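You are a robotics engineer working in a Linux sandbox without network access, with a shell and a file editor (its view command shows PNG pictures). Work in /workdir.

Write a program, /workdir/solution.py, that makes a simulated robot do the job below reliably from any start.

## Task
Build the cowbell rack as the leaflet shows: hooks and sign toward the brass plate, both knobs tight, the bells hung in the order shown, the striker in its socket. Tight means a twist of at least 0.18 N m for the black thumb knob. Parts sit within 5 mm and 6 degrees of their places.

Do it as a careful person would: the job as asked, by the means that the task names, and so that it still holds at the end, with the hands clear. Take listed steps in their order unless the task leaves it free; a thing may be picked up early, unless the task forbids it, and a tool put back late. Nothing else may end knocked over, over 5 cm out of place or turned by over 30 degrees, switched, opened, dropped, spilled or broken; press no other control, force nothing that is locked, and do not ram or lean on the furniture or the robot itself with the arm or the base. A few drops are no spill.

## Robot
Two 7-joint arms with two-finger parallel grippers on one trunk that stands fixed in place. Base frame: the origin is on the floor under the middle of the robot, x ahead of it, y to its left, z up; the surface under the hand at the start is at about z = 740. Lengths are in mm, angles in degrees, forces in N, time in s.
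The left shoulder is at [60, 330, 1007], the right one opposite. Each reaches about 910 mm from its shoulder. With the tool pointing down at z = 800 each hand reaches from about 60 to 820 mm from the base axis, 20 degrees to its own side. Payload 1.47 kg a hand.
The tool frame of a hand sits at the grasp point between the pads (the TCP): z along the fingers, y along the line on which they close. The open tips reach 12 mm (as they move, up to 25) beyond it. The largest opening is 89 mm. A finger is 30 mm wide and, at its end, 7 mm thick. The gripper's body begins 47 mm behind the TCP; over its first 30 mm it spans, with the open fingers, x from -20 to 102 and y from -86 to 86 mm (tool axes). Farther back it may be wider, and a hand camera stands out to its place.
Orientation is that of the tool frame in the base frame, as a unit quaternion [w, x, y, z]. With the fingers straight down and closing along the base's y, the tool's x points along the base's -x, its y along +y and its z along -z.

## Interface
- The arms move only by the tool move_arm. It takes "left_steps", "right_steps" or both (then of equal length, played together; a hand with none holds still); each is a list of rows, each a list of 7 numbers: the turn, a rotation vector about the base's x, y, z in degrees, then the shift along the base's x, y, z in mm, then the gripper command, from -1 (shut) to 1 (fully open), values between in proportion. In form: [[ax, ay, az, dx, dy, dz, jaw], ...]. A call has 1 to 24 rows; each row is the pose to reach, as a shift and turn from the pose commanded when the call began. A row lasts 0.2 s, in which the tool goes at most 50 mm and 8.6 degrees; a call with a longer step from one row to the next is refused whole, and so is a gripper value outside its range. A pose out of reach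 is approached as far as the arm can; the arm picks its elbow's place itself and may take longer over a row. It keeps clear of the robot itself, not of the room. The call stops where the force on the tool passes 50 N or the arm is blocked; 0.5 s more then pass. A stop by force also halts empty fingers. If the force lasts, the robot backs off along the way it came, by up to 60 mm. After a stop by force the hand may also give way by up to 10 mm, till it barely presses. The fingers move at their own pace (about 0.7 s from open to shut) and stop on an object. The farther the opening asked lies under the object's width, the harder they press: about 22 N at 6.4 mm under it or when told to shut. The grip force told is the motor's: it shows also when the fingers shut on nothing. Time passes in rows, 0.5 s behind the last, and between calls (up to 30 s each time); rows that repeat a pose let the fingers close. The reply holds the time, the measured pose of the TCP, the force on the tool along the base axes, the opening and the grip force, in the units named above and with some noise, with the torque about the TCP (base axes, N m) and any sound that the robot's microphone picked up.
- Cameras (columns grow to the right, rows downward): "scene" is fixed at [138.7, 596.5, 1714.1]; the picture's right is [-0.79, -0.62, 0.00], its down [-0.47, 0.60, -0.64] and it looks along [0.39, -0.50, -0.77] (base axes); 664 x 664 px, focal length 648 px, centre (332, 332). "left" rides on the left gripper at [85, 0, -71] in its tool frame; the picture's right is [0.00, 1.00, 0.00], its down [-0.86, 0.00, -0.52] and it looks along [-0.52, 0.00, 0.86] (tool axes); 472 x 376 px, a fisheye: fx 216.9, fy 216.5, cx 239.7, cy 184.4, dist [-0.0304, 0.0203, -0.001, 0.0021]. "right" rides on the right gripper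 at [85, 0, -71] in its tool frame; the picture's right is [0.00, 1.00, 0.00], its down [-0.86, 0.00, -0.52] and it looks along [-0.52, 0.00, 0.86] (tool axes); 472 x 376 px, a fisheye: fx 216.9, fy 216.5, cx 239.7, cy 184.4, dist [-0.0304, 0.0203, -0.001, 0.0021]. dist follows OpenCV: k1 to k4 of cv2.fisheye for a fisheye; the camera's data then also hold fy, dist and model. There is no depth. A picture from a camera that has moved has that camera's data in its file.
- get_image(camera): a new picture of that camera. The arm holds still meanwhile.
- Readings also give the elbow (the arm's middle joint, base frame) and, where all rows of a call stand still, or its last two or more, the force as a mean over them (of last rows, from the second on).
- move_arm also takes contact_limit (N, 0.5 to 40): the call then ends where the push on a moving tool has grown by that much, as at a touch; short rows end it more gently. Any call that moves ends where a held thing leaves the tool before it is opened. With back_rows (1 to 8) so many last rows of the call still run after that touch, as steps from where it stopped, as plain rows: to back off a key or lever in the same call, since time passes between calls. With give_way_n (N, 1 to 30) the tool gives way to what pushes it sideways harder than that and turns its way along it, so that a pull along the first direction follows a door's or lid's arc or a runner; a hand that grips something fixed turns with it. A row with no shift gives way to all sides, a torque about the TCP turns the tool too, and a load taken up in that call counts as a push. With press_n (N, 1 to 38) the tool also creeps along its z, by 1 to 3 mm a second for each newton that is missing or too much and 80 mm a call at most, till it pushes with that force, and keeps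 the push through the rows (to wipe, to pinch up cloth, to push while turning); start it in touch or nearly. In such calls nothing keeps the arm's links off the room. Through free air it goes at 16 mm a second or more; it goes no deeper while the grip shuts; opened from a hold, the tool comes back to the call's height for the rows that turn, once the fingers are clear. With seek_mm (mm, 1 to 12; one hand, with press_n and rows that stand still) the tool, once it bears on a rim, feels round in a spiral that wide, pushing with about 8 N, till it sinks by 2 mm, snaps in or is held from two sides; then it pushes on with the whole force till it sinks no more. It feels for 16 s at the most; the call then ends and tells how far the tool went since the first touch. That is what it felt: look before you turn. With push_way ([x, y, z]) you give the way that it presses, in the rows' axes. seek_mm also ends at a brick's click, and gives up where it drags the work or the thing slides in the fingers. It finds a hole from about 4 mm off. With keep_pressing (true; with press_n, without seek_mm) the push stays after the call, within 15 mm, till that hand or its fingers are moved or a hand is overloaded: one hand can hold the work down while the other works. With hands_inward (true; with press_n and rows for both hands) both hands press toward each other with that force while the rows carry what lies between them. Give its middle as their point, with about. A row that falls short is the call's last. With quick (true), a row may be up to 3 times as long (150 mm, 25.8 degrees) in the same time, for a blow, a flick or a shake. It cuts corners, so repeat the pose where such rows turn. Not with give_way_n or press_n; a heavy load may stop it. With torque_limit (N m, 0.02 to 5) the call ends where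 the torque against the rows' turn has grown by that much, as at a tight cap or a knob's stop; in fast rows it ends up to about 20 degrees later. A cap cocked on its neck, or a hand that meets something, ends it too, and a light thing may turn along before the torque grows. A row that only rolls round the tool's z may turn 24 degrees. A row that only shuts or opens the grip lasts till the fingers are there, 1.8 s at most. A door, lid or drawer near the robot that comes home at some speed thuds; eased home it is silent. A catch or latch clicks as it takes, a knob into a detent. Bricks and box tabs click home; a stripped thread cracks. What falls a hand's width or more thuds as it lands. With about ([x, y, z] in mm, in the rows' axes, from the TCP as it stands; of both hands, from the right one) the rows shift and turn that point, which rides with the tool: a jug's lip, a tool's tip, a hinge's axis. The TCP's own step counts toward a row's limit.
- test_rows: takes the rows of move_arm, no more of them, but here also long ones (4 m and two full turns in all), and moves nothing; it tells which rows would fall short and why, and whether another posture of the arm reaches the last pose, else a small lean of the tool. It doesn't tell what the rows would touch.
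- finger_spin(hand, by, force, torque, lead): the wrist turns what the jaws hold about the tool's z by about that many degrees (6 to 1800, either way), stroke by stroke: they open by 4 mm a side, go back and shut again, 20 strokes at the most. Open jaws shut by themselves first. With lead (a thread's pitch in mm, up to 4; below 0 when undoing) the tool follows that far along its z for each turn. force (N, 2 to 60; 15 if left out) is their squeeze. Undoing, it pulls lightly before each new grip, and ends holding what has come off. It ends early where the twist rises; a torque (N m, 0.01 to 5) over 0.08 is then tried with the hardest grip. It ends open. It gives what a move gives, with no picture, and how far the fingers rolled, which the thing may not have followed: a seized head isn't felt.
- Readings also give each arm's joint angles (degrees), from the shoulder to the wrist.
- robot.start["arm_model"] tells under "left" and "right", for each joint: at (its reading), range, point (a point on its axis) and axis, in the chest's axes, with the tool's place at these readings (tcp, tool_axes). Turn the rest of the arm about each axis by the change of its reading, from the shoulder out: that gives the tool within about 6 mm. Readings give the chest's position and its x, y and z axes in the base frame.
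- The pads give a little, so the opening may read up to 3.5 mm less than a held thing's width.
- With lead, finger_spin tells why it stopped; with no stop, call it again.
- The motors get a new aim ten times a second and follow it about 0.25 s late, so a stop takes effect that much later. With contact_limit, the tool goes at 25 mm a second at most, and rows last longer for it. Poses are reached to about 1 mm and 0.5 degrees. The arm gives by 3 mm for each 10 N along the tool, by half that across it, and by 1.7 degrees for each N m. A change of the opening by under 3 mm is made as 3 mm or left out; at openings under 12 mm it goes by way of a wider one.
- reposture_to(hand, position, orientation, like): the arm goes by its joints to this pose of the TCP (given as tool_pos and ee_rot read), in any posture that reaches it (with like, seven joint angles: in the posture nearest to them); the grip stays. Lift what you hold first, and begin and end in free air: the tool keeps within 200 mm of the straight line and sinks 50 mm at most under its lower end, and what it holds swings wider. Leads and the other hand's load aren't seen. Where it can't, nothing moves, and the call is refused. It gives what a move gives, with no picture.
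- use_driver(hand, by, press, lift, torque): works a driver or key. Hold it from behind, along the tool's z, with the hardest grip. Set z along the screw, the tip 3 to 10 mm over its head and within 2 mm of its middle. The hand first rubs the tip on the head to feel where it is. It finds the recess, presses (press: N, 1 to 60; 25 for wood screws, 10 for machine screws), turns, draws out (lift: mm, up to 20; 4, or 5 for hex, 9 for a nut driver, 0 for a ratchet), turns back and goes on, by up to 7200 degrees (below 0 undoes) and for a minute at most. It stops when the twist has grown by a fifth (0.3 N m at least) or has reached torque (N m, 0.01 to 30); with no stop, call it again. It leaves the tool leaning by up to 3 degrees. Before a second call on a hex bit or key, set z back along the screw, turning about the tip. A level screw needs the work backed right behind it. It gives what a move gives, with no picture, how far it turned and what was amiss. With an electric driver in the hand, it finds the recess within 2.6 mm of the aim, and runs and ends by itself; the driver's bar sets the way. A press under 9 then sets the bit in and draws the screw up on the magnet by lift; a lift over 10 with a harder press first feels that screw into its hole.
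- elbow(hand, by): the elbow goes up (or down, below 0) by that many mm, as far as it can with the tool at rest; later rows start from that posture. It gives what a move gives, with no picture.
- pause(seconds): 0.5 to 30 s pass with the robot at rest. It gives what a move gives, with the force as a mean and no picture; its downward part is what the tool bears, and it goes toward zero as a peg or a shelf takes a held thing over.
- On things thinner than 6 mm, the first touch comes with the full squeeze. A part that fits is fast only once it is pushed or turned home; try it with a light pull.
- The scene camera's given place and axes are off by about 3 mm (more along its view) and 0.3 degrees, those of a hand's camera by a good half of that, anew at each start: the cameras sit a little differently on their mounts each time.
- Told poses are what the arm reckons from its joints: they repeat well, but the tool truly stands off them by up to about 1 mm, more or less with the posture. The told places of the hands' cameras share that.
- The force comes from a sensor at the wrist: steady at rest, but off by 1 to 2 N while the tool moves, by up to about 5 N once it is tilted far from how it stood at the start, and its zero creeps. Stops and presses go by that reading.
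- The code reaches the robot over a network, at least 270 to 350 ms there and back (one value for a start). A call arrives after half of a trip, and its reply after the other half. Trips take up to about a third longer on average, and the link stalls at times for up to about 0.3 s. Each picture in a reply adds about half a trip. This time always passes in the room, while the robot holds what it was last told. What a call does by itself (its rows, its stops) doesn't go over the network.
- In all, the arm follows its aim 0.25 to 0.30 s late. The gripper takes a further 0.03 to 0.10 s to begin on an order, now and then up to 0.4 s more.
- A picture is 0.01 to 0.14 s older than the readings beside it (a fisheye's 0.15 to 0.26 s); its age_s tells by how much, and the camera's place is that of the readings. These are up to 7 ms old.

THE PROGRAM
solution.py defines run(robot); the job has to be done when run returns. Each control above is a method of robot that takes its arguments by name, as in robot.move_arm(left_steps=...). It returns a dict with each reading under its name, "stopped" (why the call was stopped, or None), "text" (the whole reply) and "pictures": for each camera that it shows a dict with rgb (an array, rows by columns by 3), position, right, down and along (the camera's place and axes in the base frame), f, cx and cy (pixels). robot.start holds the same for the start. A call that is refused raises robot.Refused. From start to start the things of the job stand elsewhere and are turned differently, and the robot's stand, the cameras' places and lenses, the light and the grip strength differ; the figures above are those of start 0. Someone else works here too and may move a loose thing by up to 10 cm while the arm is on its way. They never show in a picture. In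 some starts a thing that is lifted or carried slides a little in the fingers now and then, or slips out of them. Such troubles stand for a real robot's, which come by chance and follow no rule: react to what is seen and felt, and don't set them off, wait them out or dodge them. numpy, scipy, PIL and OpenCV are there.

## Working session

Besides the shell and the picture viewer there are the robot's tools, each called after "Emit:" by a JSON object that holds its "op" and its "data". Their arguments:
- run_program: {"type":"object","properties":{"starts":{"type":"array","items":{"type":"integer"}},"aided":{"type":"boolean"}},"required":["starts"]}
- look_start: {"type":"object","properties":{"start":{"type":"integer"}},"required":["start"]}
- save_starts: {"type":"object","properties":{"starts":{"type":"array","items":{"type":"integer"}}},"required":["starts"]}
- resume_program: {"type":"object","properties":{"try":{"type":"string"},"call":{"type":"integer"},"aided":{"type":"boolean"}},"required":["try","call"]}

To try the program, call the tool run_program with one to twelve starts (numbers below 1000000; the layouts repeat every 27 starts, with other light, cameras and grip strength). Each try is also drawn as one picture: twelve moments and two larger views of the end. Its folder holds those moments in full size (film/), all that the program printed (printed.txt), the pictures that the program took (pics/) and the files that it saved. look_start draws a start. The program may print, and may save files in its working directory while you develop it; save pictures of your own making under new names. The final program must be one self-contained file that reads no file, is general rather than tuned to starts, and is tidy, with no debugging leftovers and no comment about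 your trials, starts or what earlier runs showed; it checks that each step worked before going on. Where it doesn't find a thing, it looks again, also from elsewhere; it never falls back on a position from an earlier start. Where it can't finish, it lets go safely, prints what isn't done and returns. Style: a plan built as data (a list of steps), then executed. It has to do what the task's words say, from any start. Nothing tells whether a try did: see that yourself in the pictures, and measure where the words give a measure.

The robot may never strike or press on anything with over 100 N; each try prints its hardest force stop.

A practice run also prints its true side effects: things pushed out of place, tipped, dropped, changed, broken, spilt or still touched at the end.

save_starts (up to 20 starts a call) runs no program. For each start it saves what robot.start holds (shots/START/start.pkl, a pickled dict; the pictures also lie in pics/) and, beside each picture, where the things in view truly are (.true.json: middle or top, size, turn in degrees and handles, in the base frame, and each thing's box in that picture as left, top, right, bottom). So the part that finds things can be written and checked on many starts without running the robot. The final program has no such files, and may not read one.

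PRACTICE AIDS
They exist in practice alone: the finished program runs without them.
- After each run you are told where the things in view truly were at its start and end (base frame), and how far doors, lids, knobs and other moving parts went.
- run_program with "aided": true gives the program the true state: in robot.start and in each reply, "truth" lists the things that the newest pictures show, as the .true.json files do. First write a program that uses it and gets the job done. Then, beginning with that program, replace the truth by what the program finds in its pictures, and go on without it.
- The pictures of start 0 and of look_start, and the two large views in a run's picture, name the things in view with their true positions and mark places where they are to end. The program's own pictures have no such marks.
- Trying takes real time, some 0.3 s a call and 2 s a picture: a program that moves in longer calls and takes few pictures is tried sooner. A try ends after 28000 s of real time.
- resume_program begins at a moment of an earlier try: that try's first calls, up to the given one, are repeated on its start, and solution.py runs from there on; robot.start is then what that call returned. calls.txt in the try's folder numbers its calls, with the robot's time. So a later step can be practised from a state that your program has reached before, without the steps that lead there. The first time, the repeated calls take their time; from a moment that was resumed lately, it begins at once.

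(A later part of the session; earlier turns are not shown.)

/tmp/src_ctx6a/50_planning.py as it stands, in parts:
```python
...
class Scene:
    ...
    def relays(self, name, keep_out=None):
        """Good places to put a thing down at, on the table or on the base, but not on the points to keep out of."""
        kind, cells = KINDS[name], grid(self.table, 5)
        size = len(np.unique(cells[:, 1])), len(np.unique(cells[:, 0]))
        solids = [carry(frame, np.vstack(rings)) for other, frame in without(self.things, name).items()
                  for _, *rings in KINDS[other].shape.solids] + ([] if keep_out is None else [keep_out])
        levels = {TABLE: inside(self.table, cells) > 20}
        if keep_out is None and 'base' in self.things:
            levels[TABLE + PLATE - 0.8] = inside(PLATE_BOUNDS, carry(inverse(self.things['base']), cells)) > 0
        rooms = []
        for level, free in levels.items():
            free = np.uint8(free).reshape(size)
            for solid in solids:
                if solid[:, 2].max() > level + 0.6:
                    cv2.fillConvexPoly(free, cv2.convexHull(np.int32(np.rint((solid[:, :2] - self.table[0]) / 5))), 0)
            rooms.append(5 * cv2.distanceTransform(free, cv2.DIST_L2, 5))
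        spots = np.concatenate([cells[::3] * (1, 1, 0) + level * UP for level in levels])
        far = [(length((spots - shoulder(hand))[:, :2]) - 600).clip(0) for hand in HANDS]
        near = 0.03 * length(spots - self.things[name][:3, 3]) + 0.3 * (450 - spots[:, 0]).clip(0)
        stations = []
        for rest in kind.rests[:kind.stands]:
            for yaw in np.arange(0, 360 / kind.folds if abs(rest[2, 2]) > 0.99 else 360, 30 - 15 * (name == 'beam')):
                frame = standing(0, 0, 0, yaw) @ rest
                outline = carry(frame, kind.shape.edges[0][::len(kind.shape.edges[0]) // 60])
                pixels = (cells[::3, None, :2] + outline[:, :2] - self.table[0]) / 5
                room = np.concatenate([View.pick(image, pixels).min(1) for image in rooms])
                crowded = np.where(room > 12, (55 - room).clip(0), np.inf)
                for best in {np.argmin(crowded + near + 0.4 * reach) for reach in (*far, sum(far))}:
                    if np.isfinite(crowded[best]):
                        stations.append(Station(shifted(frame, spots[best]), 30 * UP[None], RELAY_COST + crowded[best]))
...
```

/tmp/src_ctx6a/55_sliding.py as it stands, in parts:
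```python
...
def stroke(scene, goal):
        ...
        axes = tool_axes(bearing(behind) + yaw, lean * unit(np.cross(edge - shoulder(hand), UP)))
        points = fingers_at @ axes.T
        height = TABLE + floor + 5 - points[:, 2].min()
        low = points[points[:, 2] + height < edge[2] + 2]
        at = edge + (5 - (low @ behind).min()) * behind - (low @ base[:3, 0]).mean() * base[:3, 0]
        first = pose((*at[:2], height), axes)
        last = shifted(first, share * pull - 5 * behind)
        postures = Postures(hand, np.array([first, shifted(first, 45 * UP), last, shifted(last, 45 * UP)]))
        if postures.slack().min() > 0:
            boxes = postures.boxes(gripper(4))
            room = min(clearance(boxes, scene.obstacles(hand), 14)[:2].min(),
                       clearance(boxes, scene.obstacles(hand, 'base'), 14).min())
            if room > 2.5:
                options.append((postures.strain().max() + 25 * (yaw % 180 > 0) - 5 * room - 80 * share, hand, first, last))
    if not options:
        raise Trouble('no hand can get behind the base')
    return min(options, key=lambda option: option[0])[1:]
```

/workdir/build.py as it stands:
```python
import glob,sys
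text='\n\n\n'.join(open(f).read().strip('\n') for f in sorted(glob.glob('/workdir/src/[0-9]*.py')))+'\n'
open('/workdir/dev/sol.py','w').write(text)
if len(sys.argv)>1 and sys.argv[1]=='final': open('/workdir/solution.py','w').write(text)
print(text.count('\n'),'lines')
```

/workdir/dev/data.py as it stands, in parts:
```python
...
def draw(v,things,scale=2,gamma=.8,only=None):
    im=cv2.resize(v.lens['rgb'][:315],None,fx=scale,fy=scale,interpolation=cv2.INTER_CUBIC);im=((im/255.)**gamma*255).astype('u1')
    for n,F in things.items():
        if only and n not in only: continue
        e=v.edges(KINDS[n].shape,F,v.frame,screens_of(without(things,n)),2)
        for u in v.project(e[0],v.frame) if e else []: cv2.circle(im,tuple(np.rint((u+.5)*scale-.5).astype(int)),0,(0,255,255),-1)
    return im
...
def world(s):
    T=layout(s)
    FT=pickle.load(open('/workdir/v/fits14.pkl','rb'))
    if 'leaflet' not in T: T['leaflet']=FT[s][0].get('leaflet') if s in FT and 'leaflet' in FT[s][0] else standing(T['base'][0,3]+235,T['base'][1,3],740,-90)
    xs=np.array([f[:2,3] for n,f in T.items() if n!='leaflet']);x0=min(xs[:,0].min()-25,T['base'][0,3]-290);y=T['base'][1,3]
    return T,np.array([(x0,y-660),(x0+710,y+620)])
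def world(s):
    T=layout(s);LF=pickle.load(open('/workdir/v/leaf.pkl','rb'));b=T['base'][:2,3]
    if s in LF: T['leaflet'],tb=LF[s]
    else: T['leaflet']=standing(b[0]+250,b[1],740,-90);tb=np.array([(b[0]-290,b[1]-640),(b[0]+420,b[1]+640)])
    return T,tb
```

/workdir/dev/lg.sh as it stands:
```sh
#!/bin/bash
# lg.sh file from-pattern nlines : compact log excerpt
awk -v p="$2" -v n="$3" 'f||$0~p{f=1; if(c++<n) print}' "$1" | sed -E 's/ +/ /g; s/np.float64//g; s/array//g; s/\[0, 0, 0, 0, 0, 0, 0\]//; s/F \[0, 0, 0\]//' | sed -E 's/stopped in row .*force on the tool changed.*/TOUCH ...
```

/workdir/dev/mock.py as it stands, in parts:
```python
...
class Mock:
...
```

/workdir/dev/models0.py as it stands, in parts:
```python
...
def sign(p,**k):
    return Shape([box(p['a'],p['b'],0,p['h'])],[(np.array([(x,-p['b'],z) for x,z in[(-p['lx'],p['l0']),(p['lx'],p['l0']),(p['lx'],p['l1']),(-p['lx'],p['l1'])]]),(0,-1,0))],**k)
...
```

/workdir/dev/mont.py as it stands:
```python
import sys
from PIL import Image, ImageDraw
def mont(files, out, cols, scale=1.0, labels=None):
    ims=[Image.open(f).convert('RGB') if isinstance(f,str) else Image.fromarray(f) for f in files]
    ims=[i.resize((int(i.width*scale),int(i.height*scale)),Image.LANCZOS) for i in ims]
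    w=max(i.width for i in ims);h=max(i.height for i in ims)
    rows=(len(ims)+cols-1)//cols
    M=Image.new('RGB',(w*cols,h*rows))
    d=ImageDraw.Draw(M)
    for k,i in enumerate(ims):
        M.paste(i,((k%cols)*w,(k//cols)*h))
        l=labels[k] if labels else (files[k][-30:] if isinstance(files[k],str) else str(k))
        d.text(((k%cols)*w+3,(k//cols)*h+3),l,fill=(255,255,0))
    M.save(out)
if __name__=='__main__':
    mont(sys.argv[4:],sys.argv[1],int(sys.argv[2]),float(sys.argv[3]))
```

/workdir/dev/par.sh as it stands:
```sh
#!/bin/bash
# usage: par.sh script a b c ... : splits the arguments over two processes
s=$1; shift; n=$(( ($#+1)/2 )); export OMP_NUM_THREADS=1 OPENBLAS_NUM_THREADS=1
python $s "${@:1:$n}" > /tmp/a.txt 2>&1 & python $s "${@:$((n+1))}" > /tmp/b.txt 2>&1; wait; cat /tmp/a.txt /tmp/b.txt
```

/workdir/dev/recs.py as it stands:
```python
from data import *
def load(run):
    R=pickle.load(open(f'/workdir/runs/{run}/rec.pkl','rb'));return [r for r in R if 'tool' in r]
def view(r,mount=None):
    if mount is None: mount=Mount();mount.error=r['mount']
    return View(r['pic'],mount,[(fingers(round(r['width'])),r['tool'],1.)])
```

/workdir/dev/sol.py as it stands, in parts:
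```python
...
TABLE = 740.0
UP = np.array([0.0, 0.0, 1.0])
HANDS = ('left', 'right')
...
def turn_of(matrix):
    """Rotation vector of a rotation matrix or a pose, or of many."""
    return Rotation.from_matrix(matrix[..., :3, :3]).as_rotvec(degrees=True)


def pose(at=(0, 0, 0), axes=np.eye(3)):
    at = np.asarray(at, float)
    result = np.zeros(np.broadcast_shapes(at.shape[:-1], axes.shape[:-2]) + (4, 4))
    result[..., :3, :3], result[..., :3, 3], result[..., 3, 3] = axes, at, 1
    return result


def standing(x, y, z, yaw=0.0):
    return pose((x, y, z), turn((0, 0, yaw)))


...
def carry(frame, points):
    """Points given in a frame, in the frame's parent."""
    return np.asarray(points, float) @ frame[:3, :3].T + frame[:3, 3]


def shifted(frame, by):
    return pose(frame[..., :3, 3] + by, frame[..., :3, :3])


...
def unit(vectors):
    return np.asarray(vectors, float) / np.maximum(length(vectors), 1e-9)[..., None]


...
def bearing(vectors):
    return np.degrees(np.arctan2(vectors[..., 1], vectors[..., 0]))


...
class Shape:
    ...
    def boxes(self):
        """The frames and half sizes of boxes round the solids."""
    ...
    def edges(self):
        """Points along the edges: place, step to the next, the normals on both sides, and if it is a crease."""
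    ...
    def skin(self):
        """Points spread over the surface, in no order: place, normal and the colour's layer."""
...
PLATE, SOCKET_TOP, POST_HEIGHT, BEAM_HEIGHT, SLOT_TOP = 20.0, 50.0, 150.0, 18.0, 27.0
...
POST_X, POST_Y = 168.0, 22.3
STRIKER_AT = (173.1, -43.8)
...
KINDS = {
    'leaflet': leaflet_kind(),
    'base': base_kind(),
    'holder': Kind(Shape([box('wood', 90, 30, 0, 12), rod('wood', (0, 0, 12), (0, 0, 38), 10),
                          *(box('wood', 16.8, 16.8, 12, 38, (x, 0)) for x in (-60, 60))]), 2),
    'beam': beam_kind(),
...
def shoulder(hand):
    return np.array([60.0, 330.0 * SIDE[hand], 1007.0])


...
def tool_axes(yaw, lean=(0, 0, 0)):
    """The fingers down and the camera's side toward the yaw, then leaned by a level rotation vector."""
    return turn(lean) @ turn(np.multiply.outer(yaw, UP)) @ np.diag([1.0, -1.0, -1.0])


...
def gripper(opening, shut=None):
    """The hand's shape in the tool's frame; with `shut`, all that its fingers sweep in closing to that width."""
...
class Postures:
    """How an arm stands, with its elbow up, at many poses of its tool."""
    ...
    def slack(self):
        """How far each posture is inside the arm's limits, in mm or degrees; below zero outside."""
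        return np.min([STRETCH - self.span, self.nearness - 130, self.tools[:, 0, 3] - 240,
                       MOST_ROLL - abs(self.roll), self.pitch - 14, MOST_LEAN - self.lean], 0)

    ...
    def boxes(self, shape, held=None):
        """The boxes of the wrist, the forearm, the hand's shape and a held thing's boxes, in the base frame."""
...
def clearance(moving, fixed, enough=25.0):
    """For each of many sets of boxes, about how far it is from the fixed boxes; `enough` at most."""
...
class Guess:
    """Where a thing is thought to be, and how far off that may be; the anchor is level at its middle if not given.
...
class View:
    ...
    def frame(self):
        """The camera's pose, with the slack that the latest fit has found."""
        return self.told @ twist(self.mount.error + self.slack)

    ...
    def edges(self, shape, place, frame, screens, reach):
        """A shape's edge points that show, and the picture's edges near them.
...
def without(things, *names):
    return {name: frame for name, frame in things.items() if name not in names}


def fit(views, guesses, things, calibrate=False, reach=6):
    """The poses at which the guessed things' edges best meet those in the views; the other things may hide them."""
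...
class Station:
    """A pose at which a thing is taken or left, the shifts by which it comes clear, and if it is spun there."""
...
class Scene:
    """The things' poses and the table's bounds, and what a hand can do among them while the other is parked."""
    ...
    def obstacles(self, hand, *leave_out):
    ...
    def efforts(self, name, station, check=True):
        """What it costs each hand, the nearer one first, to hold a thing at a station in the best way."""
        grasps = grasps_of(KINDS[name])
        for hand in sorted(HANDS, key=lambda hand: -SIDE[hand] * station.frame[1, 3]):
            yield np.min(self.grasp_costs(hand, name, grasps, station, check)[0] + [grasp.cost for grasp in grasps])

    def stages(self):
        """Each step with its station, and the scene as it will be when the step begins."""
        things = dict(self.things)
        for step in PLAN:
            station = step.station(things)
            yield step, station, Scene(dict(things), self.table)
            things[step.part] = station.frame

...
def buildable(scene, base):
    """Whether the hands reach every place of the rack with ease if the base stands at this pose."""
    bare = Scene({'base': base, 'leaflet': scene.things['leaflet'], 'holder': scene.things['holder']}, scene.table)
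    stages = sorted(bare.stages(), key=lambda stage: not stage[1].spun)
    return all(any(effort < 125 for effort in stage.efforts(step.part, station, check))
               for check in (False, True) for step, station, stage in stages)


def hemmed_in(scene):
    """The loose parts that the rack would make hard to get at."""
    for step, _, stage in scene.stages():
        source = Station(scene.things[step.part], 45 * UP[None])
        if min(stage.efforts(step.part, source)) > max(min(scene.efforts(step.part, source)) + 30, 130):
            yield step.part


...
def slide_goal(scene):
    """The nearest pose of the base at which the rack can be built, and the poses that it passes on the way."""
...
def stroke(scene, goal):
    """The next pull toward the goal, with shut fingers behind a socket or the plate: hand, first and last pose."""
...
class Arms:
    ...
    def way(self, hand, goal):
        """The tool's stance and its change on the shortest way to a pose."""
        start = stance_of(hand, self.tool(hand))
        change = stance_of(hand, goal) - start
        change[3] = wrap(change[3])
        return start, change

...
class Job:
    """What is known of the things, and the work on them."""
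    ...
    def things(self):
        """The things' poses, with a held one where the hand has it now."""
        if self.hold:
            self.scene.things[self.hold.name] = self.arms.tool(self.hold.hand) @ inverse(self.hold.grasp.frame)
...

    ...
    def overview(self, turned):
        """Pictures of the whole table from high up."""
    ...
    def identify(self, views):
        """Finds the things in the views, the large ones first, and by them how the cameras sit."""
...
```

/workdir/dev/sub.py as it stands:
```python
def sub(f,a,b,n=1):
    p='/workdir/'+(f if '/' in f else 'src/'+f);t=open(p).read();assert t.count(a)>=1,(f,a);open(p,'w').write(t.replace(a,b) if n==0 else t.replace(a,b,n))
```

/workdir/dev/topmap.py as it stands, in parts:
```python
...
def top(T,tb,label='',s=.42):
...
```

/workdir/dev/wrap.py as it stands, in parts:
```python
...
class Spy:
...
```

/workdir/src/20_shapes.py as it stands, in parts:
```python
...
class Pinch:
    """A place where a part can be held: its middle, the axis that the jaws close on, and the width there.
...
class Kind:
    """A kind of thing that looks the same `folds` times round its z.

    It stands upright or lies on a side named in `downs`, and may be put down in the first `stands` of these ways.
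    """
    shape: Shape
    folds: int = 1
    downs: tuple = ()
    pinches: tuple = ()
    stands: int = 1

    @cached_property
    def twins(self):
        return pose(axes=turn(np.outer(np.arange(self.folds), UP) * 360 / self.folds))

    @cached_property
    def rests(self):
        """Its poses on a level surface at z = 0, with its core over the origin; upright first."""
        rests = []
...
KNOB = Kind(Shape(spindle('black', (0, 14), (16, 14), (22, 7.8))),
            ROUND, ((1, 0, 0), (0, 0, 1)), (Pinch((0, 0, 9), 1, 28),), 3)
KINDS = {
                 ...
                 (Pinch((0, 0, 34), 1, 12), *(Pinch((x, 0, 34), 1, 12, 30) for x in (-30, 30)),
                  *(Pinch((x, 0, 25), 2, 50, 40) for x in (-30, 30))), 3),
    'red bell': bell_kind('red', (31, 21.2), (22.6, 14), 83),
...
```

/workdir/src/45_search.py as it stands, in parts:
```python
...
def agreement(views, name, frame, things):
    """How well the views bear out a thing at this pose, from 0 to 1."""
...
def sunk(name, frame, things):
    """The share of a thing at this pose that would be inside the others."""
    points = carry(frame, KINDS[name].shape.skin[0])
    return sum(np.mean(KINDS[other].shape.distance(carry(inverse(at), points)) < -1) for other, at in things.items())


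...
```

```bash
cd /workdir; grep -E "STEP|plan|TROUBLE|FIND|stroke|slide|ASIDE" mock/5/log.txt | cut -c1-170 | sed -n '1,4p;14,20p'; cat > dev/t_p.py <<'E'
from data import *
T,tb=world(5);sc=Scene(T,tb);T['base']=standing(650,-25,740,-96)
print(buildable(sc,T['base']),list(hemmed_in(sc)))
for step,st,stage in sc.stages():
    if 'knob' in step.part:
        src=Station(T[step.part],30*UP[None]);print(step.part,T[step.part][:3,3],st.frame[:3,3],list(stage.efforts(step.part,src)),list(sc.efforts(step.part,src)),list(stage.efforts(step.part,st)))
E
cd dev; python t_p.py; grep -E "track base|search base" ../mock/5/log.txt | tail -2
```

```text
[28 32s] slide [684.  -34.1 740. ] [  -0.   -0. -106.] -> [643.6 -22.5 740. ] [ -0.   -0.  -95.9]
[28 32s]  stroke left [786.  111.5 793.2 -16.   -4.3 -14.4] [-74.3  18.6]
[37 33s]  FIND base
[43 40s] STEP first post
[112 49s] TROUBLE no hand can bring the first knob to its place [(array([629.9, -45.1, 993.6]), [0, 0, 0, 0, 0, 0, 0], np.float64(88.9))] 
[112 51s] TROUBLE no hand can bring the first knob to its place [(array([629.9, -45.1, 993.6]), [0, 0, 0, 0, 0, 0, 0], np.float64(88.9))] 
[112 53s] TROUBLE no hand can bring the first knob to its place [(array([629.9, -45.1, 993.6]), [0, 0, 0, 0, 0, 0, 0], np.float64(88.9))] 
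[112 54s] TROUBLE no hand can bring the first knob to its place [(array([629.9, -45.1, 993.6]), [0, 0, 0, 0, 0, 0, 0], np.float64(88.9))] 
[112 56s] TROUBLE no hand can bring the first knob to its place [(array([629.9, -45.1, 993.6]), [0, 0, 0, 0, 0, 0, 0], np.float64(88.9))] 
[112 58s] TROUBLE no hand can bring the first knob to its place [(array([629.9, -45.1, 993.6]), [0, 0, 0, 0, 0, 0, 0], np.float64(88.9))] 
[112 60s] TROUBLE no hand can bring the first knob to its place [(array([629.9, -45.1, 993.6]), [0, 0, 0, 0, 0, 0, 0], np.float64(88.9))] 
True []
first knob [423. 112. 740.] [689.74 139.75 928.  ] [np.float64(41.51453644321893), np.float64(34.16550670369729)] [np.float64(41.51453644321893), np.float64(34.16550670369729)] [np.float64(59.55258573172449), np.float64(inf)]
second knob [567. 236. 740.] [ 654.62 -194.41  928.  ] [np.float64(33.9763552325686), np.float64(122.79489739888359)] [np.float64(33.9763552325686), np.float64(122.79489739888359)] [np.float64(33.91053432445146), np.float64(inf)]
[102 46s]   track base 1 0.69 [650.2 -28.  740. ] [ -0.   -0.  -94.3] moved [-0.2 -0.  -0. ] [ 0. -0. -0.] | truth d[0.1 0.3 0. ] yaw -94 tilt 0
[120 63s]   track base 2 0.78 [650.4 -27.8 740. ] [ -0.   -0.  -94.3] moved [-0.   0.3  0. ] [ 0.  0. -0.] | truth d[-0.1  0.   0. ] yaw -94 tilt 0
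```

```bash
cd /workdir; cat >> dev/wrap.py <<'E'
_cp=sol.Scene.carry_plan
def cp(s,*a):
    try: return _cp(s,*a)
    except Trouble:
        pickle.dump((dict(s.things),s.table,a[:3]),open(f'plan{N[0]}.pkl','wb'));raise
sol.Scene.carry_plan=cp
E
cd dev; python mock.py 5 | tail -1; cat > t_p.py <<'E'
from data import *
import topmap
T,tb,(n,src,tg)=pickle.load(open(sorted(glob.glob('/workdir/mock/5/plan*.pkl'))[0],'rb'));sc=Scene(T,tb)
print(src.frame[:3,3],tg[0].frame[:3,3],list(sc.efforts(n,src)),list(sc.efforts(n,tg[0])),list(sc.efforts(n,tg[0],False)))
cv2.imwrite('/workdir/v/top.png',topmap.top(T,tb,'',.6))
E
python t_p.py
```

```text
5 3 calls 120 sim 256 cpu 74 MB 294 {'TROUBLE': 16, 'FIND': 1, 'stroke': 1, 'MOCK': 2}
[566.9 236.  740. ] [684.8 138.1 928. ] [np.float64(inf), np.float64(inf)] [np.float64(56.59043736992716), np.float64(inf)] [np.float64(21.64151249060905), np.float64(inf)]
```

View /workdir/v/top.png

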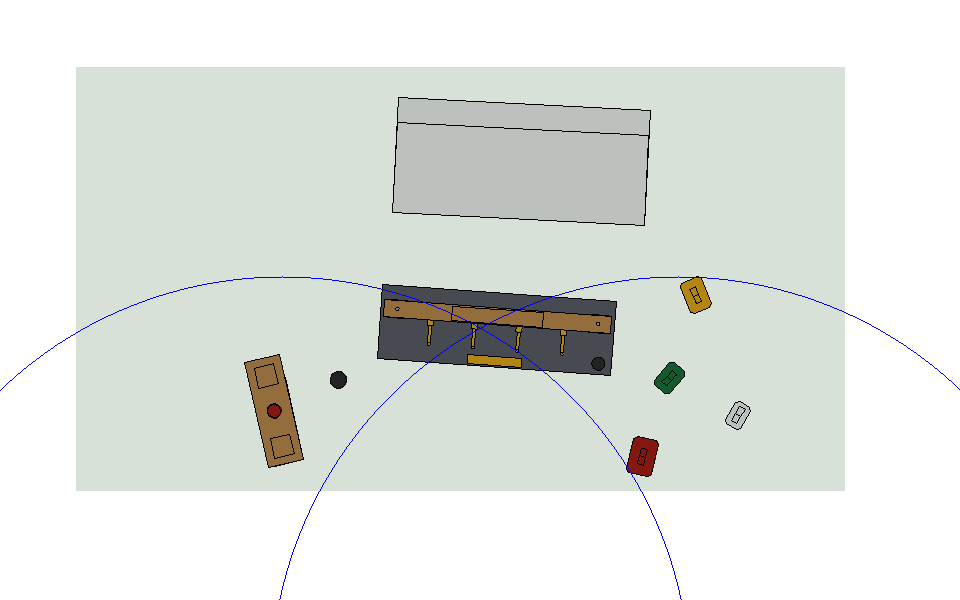

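```bash
cd /workdir; grep -E "search (sign|.*knob)" mock/5/log.txt | cut -c1-150; cd dev; python - <<'E'
from data import *
T,tb,_=pickle.load(open(sorted(glob.glob('/workdir/mock/5/plan*.pkl'))[0],'rb'));print({n:f[:3,3].round().tolist() for n,f in T.items() if 'knob' in n or n=='sign'},tb,world(5)[1])
E
```

```text
[28 19s]   search sign 8 0.70 [502.1 308.9 746. ] [  13.6 -120.5 -120.5] | truth d[206.4  59.7  19. ] yaw -39 tilt 0
[28 25s]   search first knob 8 0.89 [567.  235.9 740. ] [-0.   0.   5.1] | truth d[0.  0.1 0. ] yaw -156 tilt 0
[28 26s]   search second knob 8 0.89 [567.  235.9 740. ] [-0.  -0.   7.3] | truth d[0.  0.1 0. ] yaw -156 tilt 0
{'sign': [502.0, 309.0, 746.0], 'first knob': [567.0, 236.0, 740.0], 'second knob': [567.0, 236.0, 740.0]} [[ 382. -608.]
 [1088.  673.]] [[ 382. -613.]
 [1098.  678.]]
```

```bash
cd /workdir; cat > /tmp/e.py <<'E'
import sys;sys.path.insert(0,'dev')
from sub import sub
sub('src/45_search.py','''    points = carry(frame, KINDS[name].shape.skin[0])
''','''    places, normals, _ = KINDS[name].shape.skin
    points = carry(frame, places - 2 * normals)
''')
E
python /tmp/e.py; python build.py; cd dev; cat > t_dbg2.py <<'E'
from mock import *
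f=sol.best_fit
def g(v,gs,o,reach=5):
    r=f(v,gs,o,reach)
    if gs[0].name==sys.argv[2] and len(gs)>1: print([(carry(x.frame,x.shape.core)[:2].round().tolist(),round(turn_of(x.frame)[2])) for x in gs],r[0][:3,3],round(r[1],2))
    return r
sol.best_fit=g;os.chdir('/tmp')
m=Mock(int(sys.argv[1]));j=sol.Job(W.Spy(m));V=j.overview(0);j.identify(V);n=sys.argv[2];T=m.T
print(T[n][:3,3],turn_of(T[n]),agreement(V,n,fit(V,[Guess(n,T[n])],j.sure)[0],without(j.sure,n)),j.doubted)
cv2.imwrite('/workdir/v/m.png',np.hstack([draw(v,{n:T[n]},1) for v in V[:3]])[...,::-1])
E
python t_dbg2.py 5 sign | cut -c1-170 | (head -6; echo; tail -1)
```

```text
1898 lines
[([649.0, -70.0], -110), ([656.0, -22.0], -110), ([647.0, -46.0], -106), ([654.0, -55.0], 77)] [639.5 -46.4 760. ] 0.1
[([508.0, -431.0], 127), ([513.0, -430.0], 119), ([507.0, -427.0], -116), ([515.0, -429.0], -1)] [ 540.6 -433.7  810. ] 0.26
[([505.0, -431.0], -125), ([507.0, -426.0], -120), ([505.0, -427.0], 117), ([517.0, -427.0], 0)] [ 482.1 -408.6  810. ] 0.33
[([703.0, 394.0], -39), ([689.0, 405.0], -38), ([702.0, 398.0], 138)] [703.2 392.7 740. ] 0.6
[([702.0, -352.0], 18), ([705.0, -354.0], 34), ([698.0, -356.0], 33), ([700.0, -351.0], -115)] [ 682.4 -355.7  810. ] 0.29
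[([705.0, -353.0], 15), ([704.0, -354.0], 33), ([707.0, -355.0], 12), ([705.0, -350.0], -116)] [ 731.4 -341.1  810. ] 0.31
```

View /workdir/v/m.png

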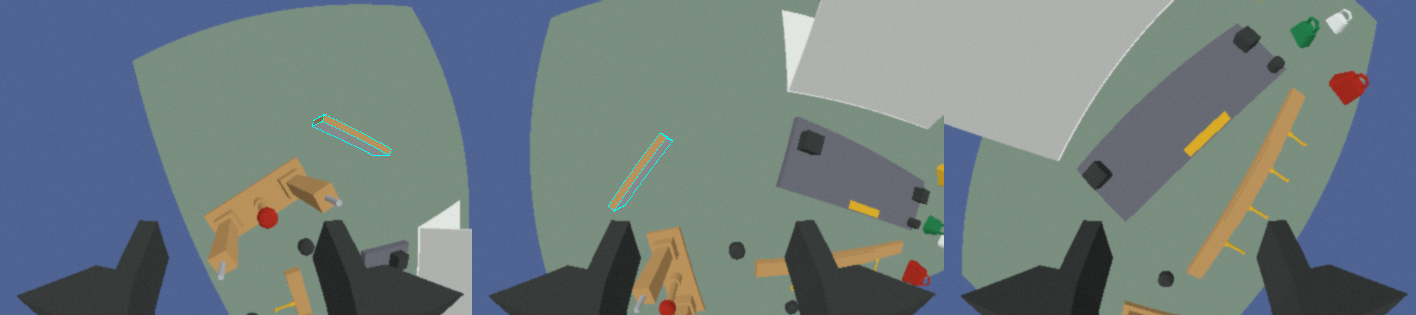

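```bash
cd /workdir; sed -i "/if n==1: s.T\['leaflet'\]/d" dev/mock.py; cd dev; cat > t_p.py <<'E'
from data import *
import sol
LF=pickle.load(open('/workdir/v/leaf.pkl','rb'));LF[1]=(standing(1064,-62,740,-95),LF[1][1]);LF[7]=(standing(915,85,740,-93),LF[7][1]);pickle.dump(LF,open('/workdir/v/leaf.pkl','wb'))
T,tb=world(1);T=without(T,'beam','first knob','yellow bell','second knob');sc=Scene(T,tb);way=slide_goal(sc);print(way[-1][:3,3],turn_of(way[-1]))
base=T['base'];goal=way[-1];fingers_at=gripper(4).edges[0];side=np.sign(base[0,1]);behind=side*base[:3,1];ends=np.array([(-POST_X,0,0),(POST_X,0,0)]);needs=carry(goal,ends)-carry(base,ends);print(needs,carry(base,ends))
for end in (0,1):
  hooks = (((ends[end, 0], POST_Y + side * 15.3, SOCKET_TOP), PLATE), ((ends[end, 0] * 0.9, side * 62, PLATE), 0));edge,floor=hooks[0];edge=carry(base,edge);hand=HANDS[end]
  for lean in range(20,61,10):
    o=[]
    for yaw in range(0,360,90):
        axes = tool_axes(bearing(behind) + yaw, lean * unit(np.cross(edge - shoulder(hand), UP)));points = fingers_at @ axes.T;height = TABLE + floor + 5 - points[:, 2].min();low = points[points[:, 2] + height < edge[2] + 2]
        at = edge + (5 - (low @ behind).min()) * behind - (low @ base[:3, 0]).mean() * base[:3, 0];first = pose((*at[:2], height), axes)
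        P=Postures(hand,np.array([first,shifted(first,45*UP)]));o.append((P.slack().min().round(),clearance(P.boxes(gripper(4)),sc.obstacles(hand),14).min().round(1)))
    print(end,lean,np.array(o).tolist())
E
python t_p.py
```

```text
[665.   -7.5 740. ] [  0.     0.   -89.63]
[[-130.71  -19.87    0.  ]
 [-175.29  -23.13    0.  ]] [[ 794.62  180.37  740.  ]
 [ 841.38 -152.37  740.  ]]
0 20 [[-13.0, 4.8], [-11.0, 4.5], [-13.0, 4.8], [-11.0, 4.5]]
0 30 [[13.0, 4.8], [2.0, 3.1], [-13.0, 4.8], [2.0, 3.1]]
0 40 [[-6.0, 4.5], [-3.0, -1.3], [-71.0, -14.5], [-3.0, -1.3]]
0 50 [[-41.0, 8.5], [-6.0, -6.5], [-64.0, -17.1], [-6.0, -6.9]]
0 60 [[-34.0, -6.5], [-20.0, 7.6], [-54.0, -13.5], [-19.0, 8.5]]
1 20 [[-68.0, 4.6], [-66.0, 4.6], [-68.0, 4.6], [-66.0, 4.6]]
1 30 [[-35.0, 4.9], [-80.0, 5.2], [-144.0, -25.4], [-80.0, 5.2]]
1 40 [[-12.0, 4.7], [-63.0, -0.2], [-134.0, -20.4], [-63.0, -0.2]]
1 50 [[-7.0, 4.5], [-62.0, -11.5], [-124.0, -18.7], [-62.0, -11.4]]
1 60 [[-92.0, -16.6], [-70.0, -18.9], [-109.0, -18.8], [-70.0, -18.8]]
```

```bash
cd /workdir; cat > /tmp/e.py <<'E'
import sys;sys.path.insert(0,'dev')
from sub import sub
sub('src/55_sliding.py','''    hooks = (((ends[end, 0], POST_Y + side * 15.3, SOCKET_TOP), PLATE), ((ends[end, 0] * 0.9, side * 62, PLATE), 0))
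''','''    hooks = [((ends[end, 0], POST_Y + side * 15.3, SOCKET_TOP), PLATE), ((ends[end, 0] * 0.9, side * 62, PLATE), 0)]
    hooks += [((STRIKER_AT[0], STRIKER_AT[1] + side * 11, 48), PLATE)] if end else []
''')
sub('src/55_sliding.py','if postures.slack().min() > 0:','if postures.slack().min() > -6:')
E
python /tmp/e.py; python build.py; dev/par.sh dev/mock.py 1 10 5 4;  grep -hE "stroke|slide|MOCK" mock/{1,10,4}/log.txt | cut -c1-150
```

```text
1899 lines
Not done: first post, second post, beam, first knob, second knob, sign, red bell, yellow bell, green bell, white bell, striker - no hand can get behind the base
1 0 calls 84 sim 159 cpu 35 MB 278 {'TROUBLE': 8, 'ASIDE': 3}
10 11 calls 416 sim 1120 cpu 74 MB 319 {'RELAY': 4, 'FIND': 3, 'stroke': 3, 'MOCK': 5, 'ASIDE': 2}
5 11 calls 308 sim 890 cpu 64 MB 311 {'FIND': 1, 'stroke': 1, 'MOCK': 2}
4 11 calls 423 sim 1105 cpu 75 MB 347 {'RELAY': 6, 'FIND': 3, 'stroke': 3, 'MOCK': 2, 'ASIDE': 2}
[28 21s] slide [818.  14. 740.] [  0.   0. -82.] -> [665.   -7.5 740. ] [  0.    0.  -89.6]
[28 20s] slide [774.  -77.1 740. ] [ -0.  -0. -92.] -> [664.6 -73.2 740.1] [  0.    0.  -84.4]
[61 28s]  stroke left [838.4  90.7 795.3  -2.   -7.6 -23.8] [-94.6   2.3]
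[67 29s] MOCK collision -1.3 [748.8  92.8 795.3]
[67 29s] MOCK collision -1.3 [748.8  92.8 795.3]
[75 30s]  stroke right [ 757.5 -252.4  790.    12.4    0.    -0. ] [-89.4   3.2]
[82 31s] MOCK collision -0.0 [ 673.1 -249.5  790. ]
[82 31s] MOCK collision -0.0 [ 673.1 -249.5  790. ]
[83 31s] MOCK collision -0.0 [ 673.1 -249.5  812.5]
[91 33s]  stroke left [754.   83.5 793.9  -1.2  -5.2 -14.1] [-52.9  10.7]
[28 20s] slide [ 729.  -168.9  740. ] [ -0.  -0. -96.] -> [ 635.1 -158.9  740. ] [  0.    0.  -78.7]
[59 26s]  stroke right [804.3 -11.6 795.8  -6.   10.2 -22.8] [-94.8   5.3]
[65 26s] MOCK collision -2.1 [714.4  -6.6 795.8]
[65 26s] MOCK collision -2.1 [714.4  -6.6 795.8]
[73 28s]  stroke left [719.    7.5 794.2   8.5  -6.8 -13.3] [-64.9   8.6]
[88 31s]  stroke right [ 701.2 -344.3  790.    17.9    0.    -0. ] [-48.1  10.5]
```

```bash
cd /workdir/dev; cat > t_p.py <<'E'
from data import *
T,tb=world(1);T=without(T,'beam','first knob','yellow bell','second knob');sc=Scene(T,tb)
base=T['base'];fingers_at=gripper(4).edges[0];side=np.sign(base[0,1]);behind=side*base[:3,1]
for edge,floor in (((168, POST_Y + side * 15.3, SOCKET_TOP), PLATE),((STRIKER_AT[0], STRIKER_AT[1] + side * 11, 48), PLATE)):
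  edge=carry(base,edge);hand='right'
  for lean in range(15,56,5):
    o=[]
    for yaw in (0,90):
        axes = tool_axes(bearing(behind) + yaw, lean * unit(np.cross(edge - shoulder(hand), UP)));points = fingers_at @ axes.T;height = TABLE + floor + 5 - points[:, 2].min();low = points[points[:, 2] + height < edge[2] + 2]
        at = edge + (5 - (low @ behind).min()) * behind - (low @ base[:3, 0]).mean() * base[:3, 0];first = pose((*at[:2], height), axes)
        P=Postures(hand,np.array([first,shifted(first,45*UP)]));o.append((*P.span.round(),P.pitch.min().round(),clearance(P.boxes(gripper(4)),sc.obstacles(hand),14).min().round(1)))
    print(lean,np.array(o).tolist())
try: print(stroke(sc,slide_goal(sc)[-1])[1])
except Trouble as e: print(e)
E
python t_p.py; grep -E "plan|TROUBLE" ../mock/1/log.txt | cut -c1-170 | head -7
```

```text
15 [[722.0, 723.0, 63.0, 4.9], [720.0, 722.0, 63.0, 4.9]]
20 [[703.0, 704.0, 57.0, 4.6], [701.0, 702.0, 57.0, 4.6]]
25 [[685.0, 685.0, 51.0, 4.1], [684.0, 684.0, 50.0, 3.6]]
30 [[671.0, 670.0, 44.0, 4.9], [716.0, 715.0, 44.0, 5.2]]
35 [[658.0, 656.0, 38.0, 4.1], [706.0, 704.0, 38.0, 3.7]]
40 [[648.0, 645.0, 29.0, 4.7], [699.0, 696.0, 31.0, -0.2]]
45 [[642.0, 637.0, 16.0, 4.8], [696.0, 691.0, 25.0, -4.4]]
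50 [[637.0, 631.0, 7.0, 4.5], [698.0, 692.0, 18.0, -11.5]]
55 [[711.0, 704.0, 11.0, -21.9], [703.0, 696.0, 11.0, -18.4]]
15 [[650.0, 652.0, 63.0, -0.9], [649.0, 651.0, 61.0, 2.0]]
20 [[632.0, 633.0, 45.0, -3.3], [631.0, 632.0, 44.0, -0.4]]
25 [[615.0, 615.0, 33.0, -4.4], [613.0, 614.0, 33.0, -1.7]]
30 [[599.0, 598.0, 23.0, -5.3], [598.0, 597.0, 23.0, -2.7]]
35 [[587.0, 585.0, 14.0, -7.7], [634.0, 631.0, 26.0, -14.4]]
40 [[576.0, 572.0, 5.0, -8.6], [627.0, 623.0, 17.0, -11.1]]
45 [[670.0, 576.0, 5.0, -9.5], [624.0, 618.0, 9.0, -9.2]]
50 [[653.0, 655.0, 28.0, -11.4], [629.0, 619.0, 4.0, -12.8]]
55 [[645.0, 640.0, 6.0, 3.4], [702.0, 693.0, 21.0, -14.9]]
no hand can get behind the base
[28 23s]  plan beam  right pinch (0, 0, 10) from [560.6  61.3 768.5  95.   -0.   -0. ] to [ 702.  -508.   768.5    0.     0.    -0. ] 
[37 25s]  plan beam held right pinch (0, 0, 10) from [560.6  61.1 798.5  95.   -0.   -0. ] to [ 701.9 -508.   767.9    0.    -0.2   -0.2] 
[46 29s]  plan first knob  left pinch (0, 0, 9) from [678.   67.9 767.5 -21.6   0.   -0. ] to [567.  512.  767.5  15.   -0.    0. ] 
[57 31s]  plan first knob held left pinch (0, 0, 9) from [677.9  68.1 797.5 -21.6   0.   -0. ] to [567.3 512.1 767.6  15.   -0.1   0.4] 
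[65 32s]  plan yellow bell  right pinch (0, 0, 61.599999999999994) from [ 592.1 -215.9  820.1   74.1   -0.     0. ] to [ 692.  -293.   820.1   90.    -0.    -0. ] 
[75 33s]  plan yellow bell held right pinch (0, 0, 61.599999999999994) from [ 592.  -215.9  850.1   73.9   -0.    -0. ] to [ 692.  -292.6  820.3   89.9   -0.2   -0. ] 
[82 34s] TROUBLE no hand can get behind the base [(array([ 692. , -292.6,  857.2]), [0, 0, 0, 0, 0, 0, 0], np.float64(44.99999999999999))] 
```

```bash
cd /workdir; sed -i 's/gripper(4)/gripper(0)/; s/side \* 11, 48), PLATE)/side * 11, 48), PLATE + 7)/' src/55_sliding.py; python build.py; cd dev; sed -i 's/gripper(4)/gripper(0)/g; s/48), PLATE))/48), PLATE+7))/' t_p.py; python t_p.py | tail -13 | grep -vE "^(4|5|35)"; cd ..; dev/par.sh dev/mock.py 1 2:red_bell:1; grep -hE "stroke|slide|MOCK" mock/1/log.txt | cut -c1-150
```

```text
1899 lines
15 [[649.0, 652.0, 63.0, 0.1], [646.0, 648.0, 58.0, 5.3]]
20 [[629.0, 631.0, 44.0, -0.6], [626.0, 628.0, 43.0, 5.2]]
25 [[611.0, 612.0, 33.0, -1.1], [608.0, 609.0, 32.0, 4.9]]
30 [[595.0, 594.0, 23.0, -1.3], [592.0, 591.0, 22.0, 4.4]]
[[  -0.14    0.93    0.33  823.45]
 [   0.99    0.13    0.07 -160.11]
 [   0.03    0.34   -0.94  799.96]
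 [   0.      0.      0.      1.  ]]
1 11 calls 453 sim 1204 cpu 92 MB 302 {'RELAY': 4, 'FIND': 4, 'stroke': 4, 'MOCK': 4, 'ASIDE': 3}
Not done: red bell, yellow bell, green bell, white bell, striker - no hand can bring the red bell to its place
2:red_bell:1 6 calls 215 sim 741 cpu 56 MB 297 {'TROUBLE': 16, 'RELAY': 2, 'FIND': 1}
[28 22s] slide [818.  14. 740.] [  0.   0. -82.] -> [665.   -7.5 740. ] [  0.    0.  -89.6]
[82 36s]  stroke right [ 823.5 -160.3  800.    98.     4.4  -19.5] [-93.8 -12.4]
[88 36s] MOCK collision -1.5 [ 734.7 -172.1  800. ]
[88 36s] MOCK collision -1.5 [ 734.7 -172.1  800. ]
[97 38s]  stroke left [851.5 174.3 794.5  -6.4  -4.9 -24.5] [-88.7 -11.9]
[106 38s] MOCK collision -0.9 [767.8 163.1 794.5]
[106 38s] MOCK collision -0.9 [767.8 163.1 794.5]
[114 40s]  stroke right [ 745.7 -160.2  797.     7.2    0.    -0. ] [-87.6 -20.5]
[129 43s]  stroke left [772.5 173.9 793.4  -6.3  -3.3 -14.6] [-56.  -18.6]
```

```bash
cd /workdir; dev/lg.sh mock/2:red_bell:1/log.txt "STEP red" 14 170; cd dev; cat > t_p.py <<'E'
from data import *
import topmap
T,tb,(n,src,tg)=pickle.load(open(sorted(glob.glob(f'/workdir/mock/{sys.argv[1]}/plan*.pkl'))[0],'rb'));sc=Scene(T,tb)
print(src.frame[:3,3],tg[0].frame[:3,3],list(sc.efforts(n,src)),list(sc.efforts(n,src,False)),list(sc.efforts(n,tg[0])))
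cv2.imwrite('/workdir/v/top.png',topmap.top(T,tb,'',.6))
E
python t_p.py 2:red_bell:1
```

```text
[189] STEP red bell
[189] plan red bell right pinch (0, 0, 68) from [ 554. -440.8 826.2 -5.2 -0.9 -10. ] to [622.9 68.6 928.7 9. 1.6 -9.9] 
[194] track red bell 1 0.72 [ 557.1 -441. 740. ] [-0. 0. 85.] moved [-0.1 0.1 0. ] [-0. -0. 0.2] | truth d[-0.1 0. -0. ] yaw 85 tilt 0
[196] mv right {'cl': 5} [ 553.9 -440.7 826.2]  T [0, 0, 0] w 44.99999999999999 
[199] track red bell 1 0.74 [ 557.1 -441. 769.4] [-0.2 -0.3 85.1] moved [-0.3 0. -0.6] [ 0. -0.3 0. ] | truth d[ 0.1 -0. 0.6] yaw 85 tilt 0
[199] hold red bell | truth d[ 0.2 -0. 0.6] yaw 85 tilt 0 mount [-0.5 1.1 0.4 -1.1 2.1 -0.7]
[199] plan red bell held right pinch (0, 0, 68) from [ 553.9 -440.7 856.2 -5. -0.9 -10. ] to [623.4 68.7 929.4 8.9 1.4 -9.6] 
[200] mv right {} [ 553.9 -440.7 926.2]  T [0, 0, 0] w 0 the held thing left the tool 
[200] TROUBLE a part slipped out of the right hand [(([ 553.9, -440.7, 926.2]), , 0)] 
[200] FIND red bell
[206] track red bell 2 0.00 [626. 69.1 842.5] [ -0. 0. -81.] moved [0. 0. 0.] [0. 0. 0.] | truth d[ -98.4 -577.6 -128.3] yaw 105 tilt 0
[206] search red bell 2 0.85 [ 546.7 -472.3 761. ] [ -29.5 -119.5 105. ] | truth d[0.1 0.2 0. ] yaw 105 tilt 0
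[206] misfit red bell 146.03 [ 411.4 -199.7 -149. ] [-51.3 102.4 -89.9]
[206] TROUBLE no hand can bring the red bell to its place [(([ 511.1, -479.4, 939.2]), , (88.9))] 
[ 546.7 -472.3  761. ] [626.   69.1 842.5] [np.float64(66.12113378392617), np.float64(inf)] [np.float64(41.34194945783025), np.float64(inf)] [np.float64(38.716601486939965), np.float64(48.53991862384745)]
```

View /workdir/v/top.png

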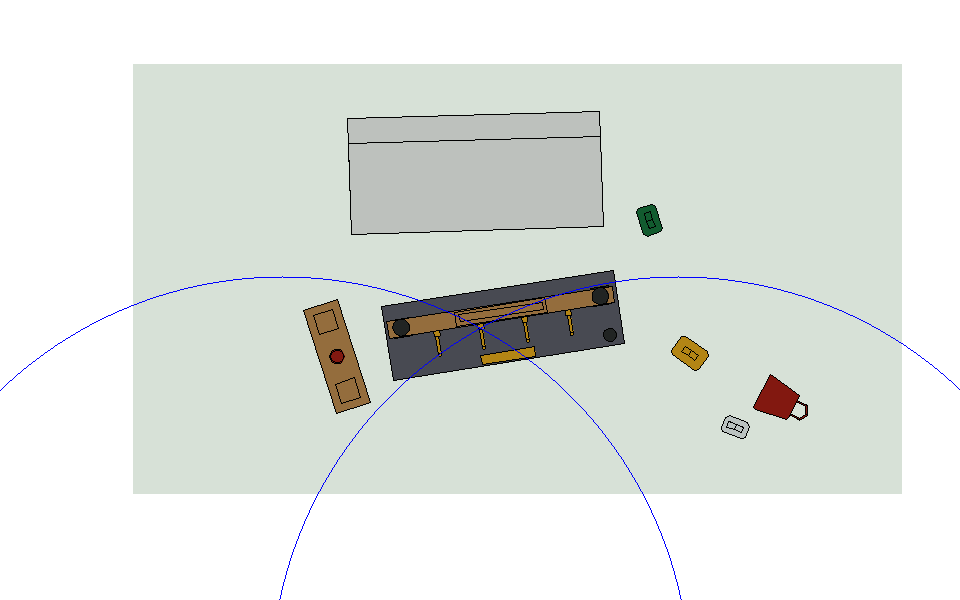

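```bash
cd /workdir; for n in $(seq 0 26); do echo -n "$n:"; grep -E "plan .* held.*RELAY" mock/$n/log.txt | sed -E 's/.*plan (.*) held.*/\1/' | tr '\n' ',' ; echo -n "  "; done; echo; cat > /tmp/e.py <<'E'
import sys;sys.path.insert(0,'dev')
from sub import sub
sub('src/20_shapes.py','''    It stands upright or lies on a side named in `downs`, and may be put down in the first `stands` of these ways.
''','''    It stands upright or lies on a side named in `downs`.
''')
sub('src/20_shapes.py','''    stands: int = 1
''','')
sub('src/20_shapes.py','(Pinch((0, 0, 9), 1, 28),), 3)','(Pinch((0, 0, 9), 1, 28),))')
sub('src/20_shapes.py','for x in (-30, 30))), 3),','for x in (-30, 30)))),')
sub('src/50_planning.py','''        for rest in kind.rests[:kind.stands]:
''','''        for rest in kind.rests[:3] if self.things[name][2, 2] < 0.7 else kind.rests[:1]:
''')
sub('src/50_planning.py','''        """Good places to put a thing down at, on the table or on the base, but not on the points to keep out of."""
''','''        """Good places to put a thing down at, on the table or on the base, but not on the points to keep out of.

        What is upright is kept upright.
        """
''')
E
python /tmp/e.py; python build.py; dev/par.sh dev/mock.py 2:red_bell:1 6:green_bell:2 6:sign:3 13:striker:1 13:first_knob:1 6:second_knob:2 2:sign:4 6:beam:1
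```

```text
0:second knob,  1:beam,second knob,  2:second post,green bell,  3:first knob,  4:second post,sign,white bell,  5:  6:  7:second post,second knob,sign,green bell,  8:sign,  9:second knob,  10:second knob,sign,  11:white bell,  12:second knob,  13:second knob,red bell,  14:  15:second knob,sign,  16:first knob,second knob,  17:first knob,second knob,  18:first knob,green bell,white bell,  19:sign,  20:first knob,second knob,yellow bell,green bell,  21:first knob,second knob,  22:second knob,  23:second knob,red bell,  24:second knob,red bell,  25:second knob,  26:first knob,green bell,  
1901 lines
2:red_bell:1 11 calls 377 sim 1037 cpu 72 MB 295 {'TROUBLE': 1, 'RELAY': 6, 'FIND': 1}
6:green_bell:2 11 calls 319 sim 916 cpu 70 MB 349 {'TROUBLE': 1, 'RELAY': 2, 'FIND': 1}
6:sign:3 11 calls 329 sim 936 cpu 75 MB 353 {'TROUBLE': 1, 'RELAY': 2, 'FIND': 1}
13:striker:1 11 calls 338 sim 941 cpu 72 MB 353 {'TROUBLE': 1, 'RELAY': 4, 'FIND': 1}
Not done: first knob, second knob, sign, red bell, yellow bell, green bell, white bell, striker - no hand can bring the first knob to its place
13:first_knob:1 3 calls 116 sim 242 cpu 63 MB 280 {'TROUBLE': 16, 'FIND': 1}
Not done: second knob, sign, red bell, yellow bell, green bell, white bell, striker - the second knob does not go into its place
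6:second_knob:2 4 calls 221 sim 542 cpu 61 MB 320 {'TROUBLE': 18, 'FIND': 1}
Not done: sign, red bell, yellow bell, green bell, white bell, striker - no hand can bring the sign to its place
2:sign:4 5 calls 184 sim 682 cpu 72 MB 320 {'TROUBLE': 16, 'RELAY': 2, 'FIND': 1}
Not done: beam, first knob, second knob, sign, red bell, yellow bell, green bell, white bell, striker - no hand can bring the beam to its place
6:beam:1 2 calls 93 sim 195 cpu 74 MB 334 {'TROUBLE': 16, 'FIND': 1}
```

```bash
cd /workdir/dev; for c in 13:first_knob:1 2:sign:4 6:beam:1; do python t_p.py $c | sed 's/np.float64//g'; cp ../v/top.png /tmp/t_${c%%:*}.png; done; python mont.py ../v/top.png 2 0.7 /tmp/t_13.png /tmp/t_2.png /tmp/t_6.png; cd ..; dev/lg.sh mock/6:second_knob:2/log.txt "slipped" 14 150
```

```text
[472.6 399.1 754. ] [673.8 220.8 928. ] [(inf), (inf)] [(17.478492372554214), (107.18972575757735)] [(37.56243548916374), (inf)]
[601.2 312.  746. ] [679.9 -35.  928. ] [(75.15317098879248), (inf)] [(41.06108093046641), (inf)] [(91.64699868880643), (68.07876242357995)]
[419.1 173.4 754. ] [610.  128.6 910. ] [(inf), (inf)] [(inf), (inf)] [(6.780719953762412), (53.27941312885926)]
[125] TROUBLE a part slipped out of the left hand [(([433.9, 393.5, 863.7]), , 0)] 
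[125] FIND second knob
[131] track second knob 2 0.00 [615.8 -38.7 928.1] [ -0. -0. -87.9] moved [0. 0. 0.] [0. 0. 0.] | truth d[-12. 335.6 -0.1] yaw 171 tilt 0
[131] search second knob 2 0.82 [524.4 486.6 740. ] [-0. 0. 13.2] | truth d[-0.6 -1. -0. ] yaw 0 tilt 0
[131] plan second knob left pinch (0, 0, 9) from [524.4 486.6 767.5 28.2 -0. 0. ] to [615.8 -38.7 955.6 -27.9 -0. 0. ] 
[135] track second knob 1 0.69 [521.1 484.4 740. ] [-0. 0. 28.2] moved [-3.2 -2.2 0. ] [-0. -0. 0.] | truth d[ 2.6 1.1 -0. ] yaw 0 tilt 0
[137] mv left {'cl': 5} [521.1 484.4 767.5]  T [0, 0, 0] w 45.99999999999999 
[140] track second knob 1 0.87 [522.4 485.1 774.7] [-0.5 1.8 28.2] moved [1.6 0.9 4.7] [-0.9 1.7 -0. ] | truth d[ 0.9 0.5 -4.7] yaw 0 tilt 0
[140] hold second knob | truth d[ 0.5 0.3 -4.9] yaw 0 tilt 0 mount [ 1.7 2.6 -3.6 -0.3 1.7 2.4]
[140] TROUBLE no hand can bring the second knob to its place [(([521.1, 484.4, 797.5]), , 27)] 
[140] TROUBLE no hand can bring the second knob to its place [(([521.1, 484.4, 797.5]), , 27)] 
[140] TROUBLE no hand can bring the second knob to its place [(([521.1, 484.4, 797.5]), , 27)] 
[140] TROUBLE no hand can bring the second knob to its place [(([521.1, 484.4, 797.5]), , 27)] 
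[140] TROUBLE no hand can bring the second knob to its place [(([521.1, 484.4, 797.5]), , 27)] 
```

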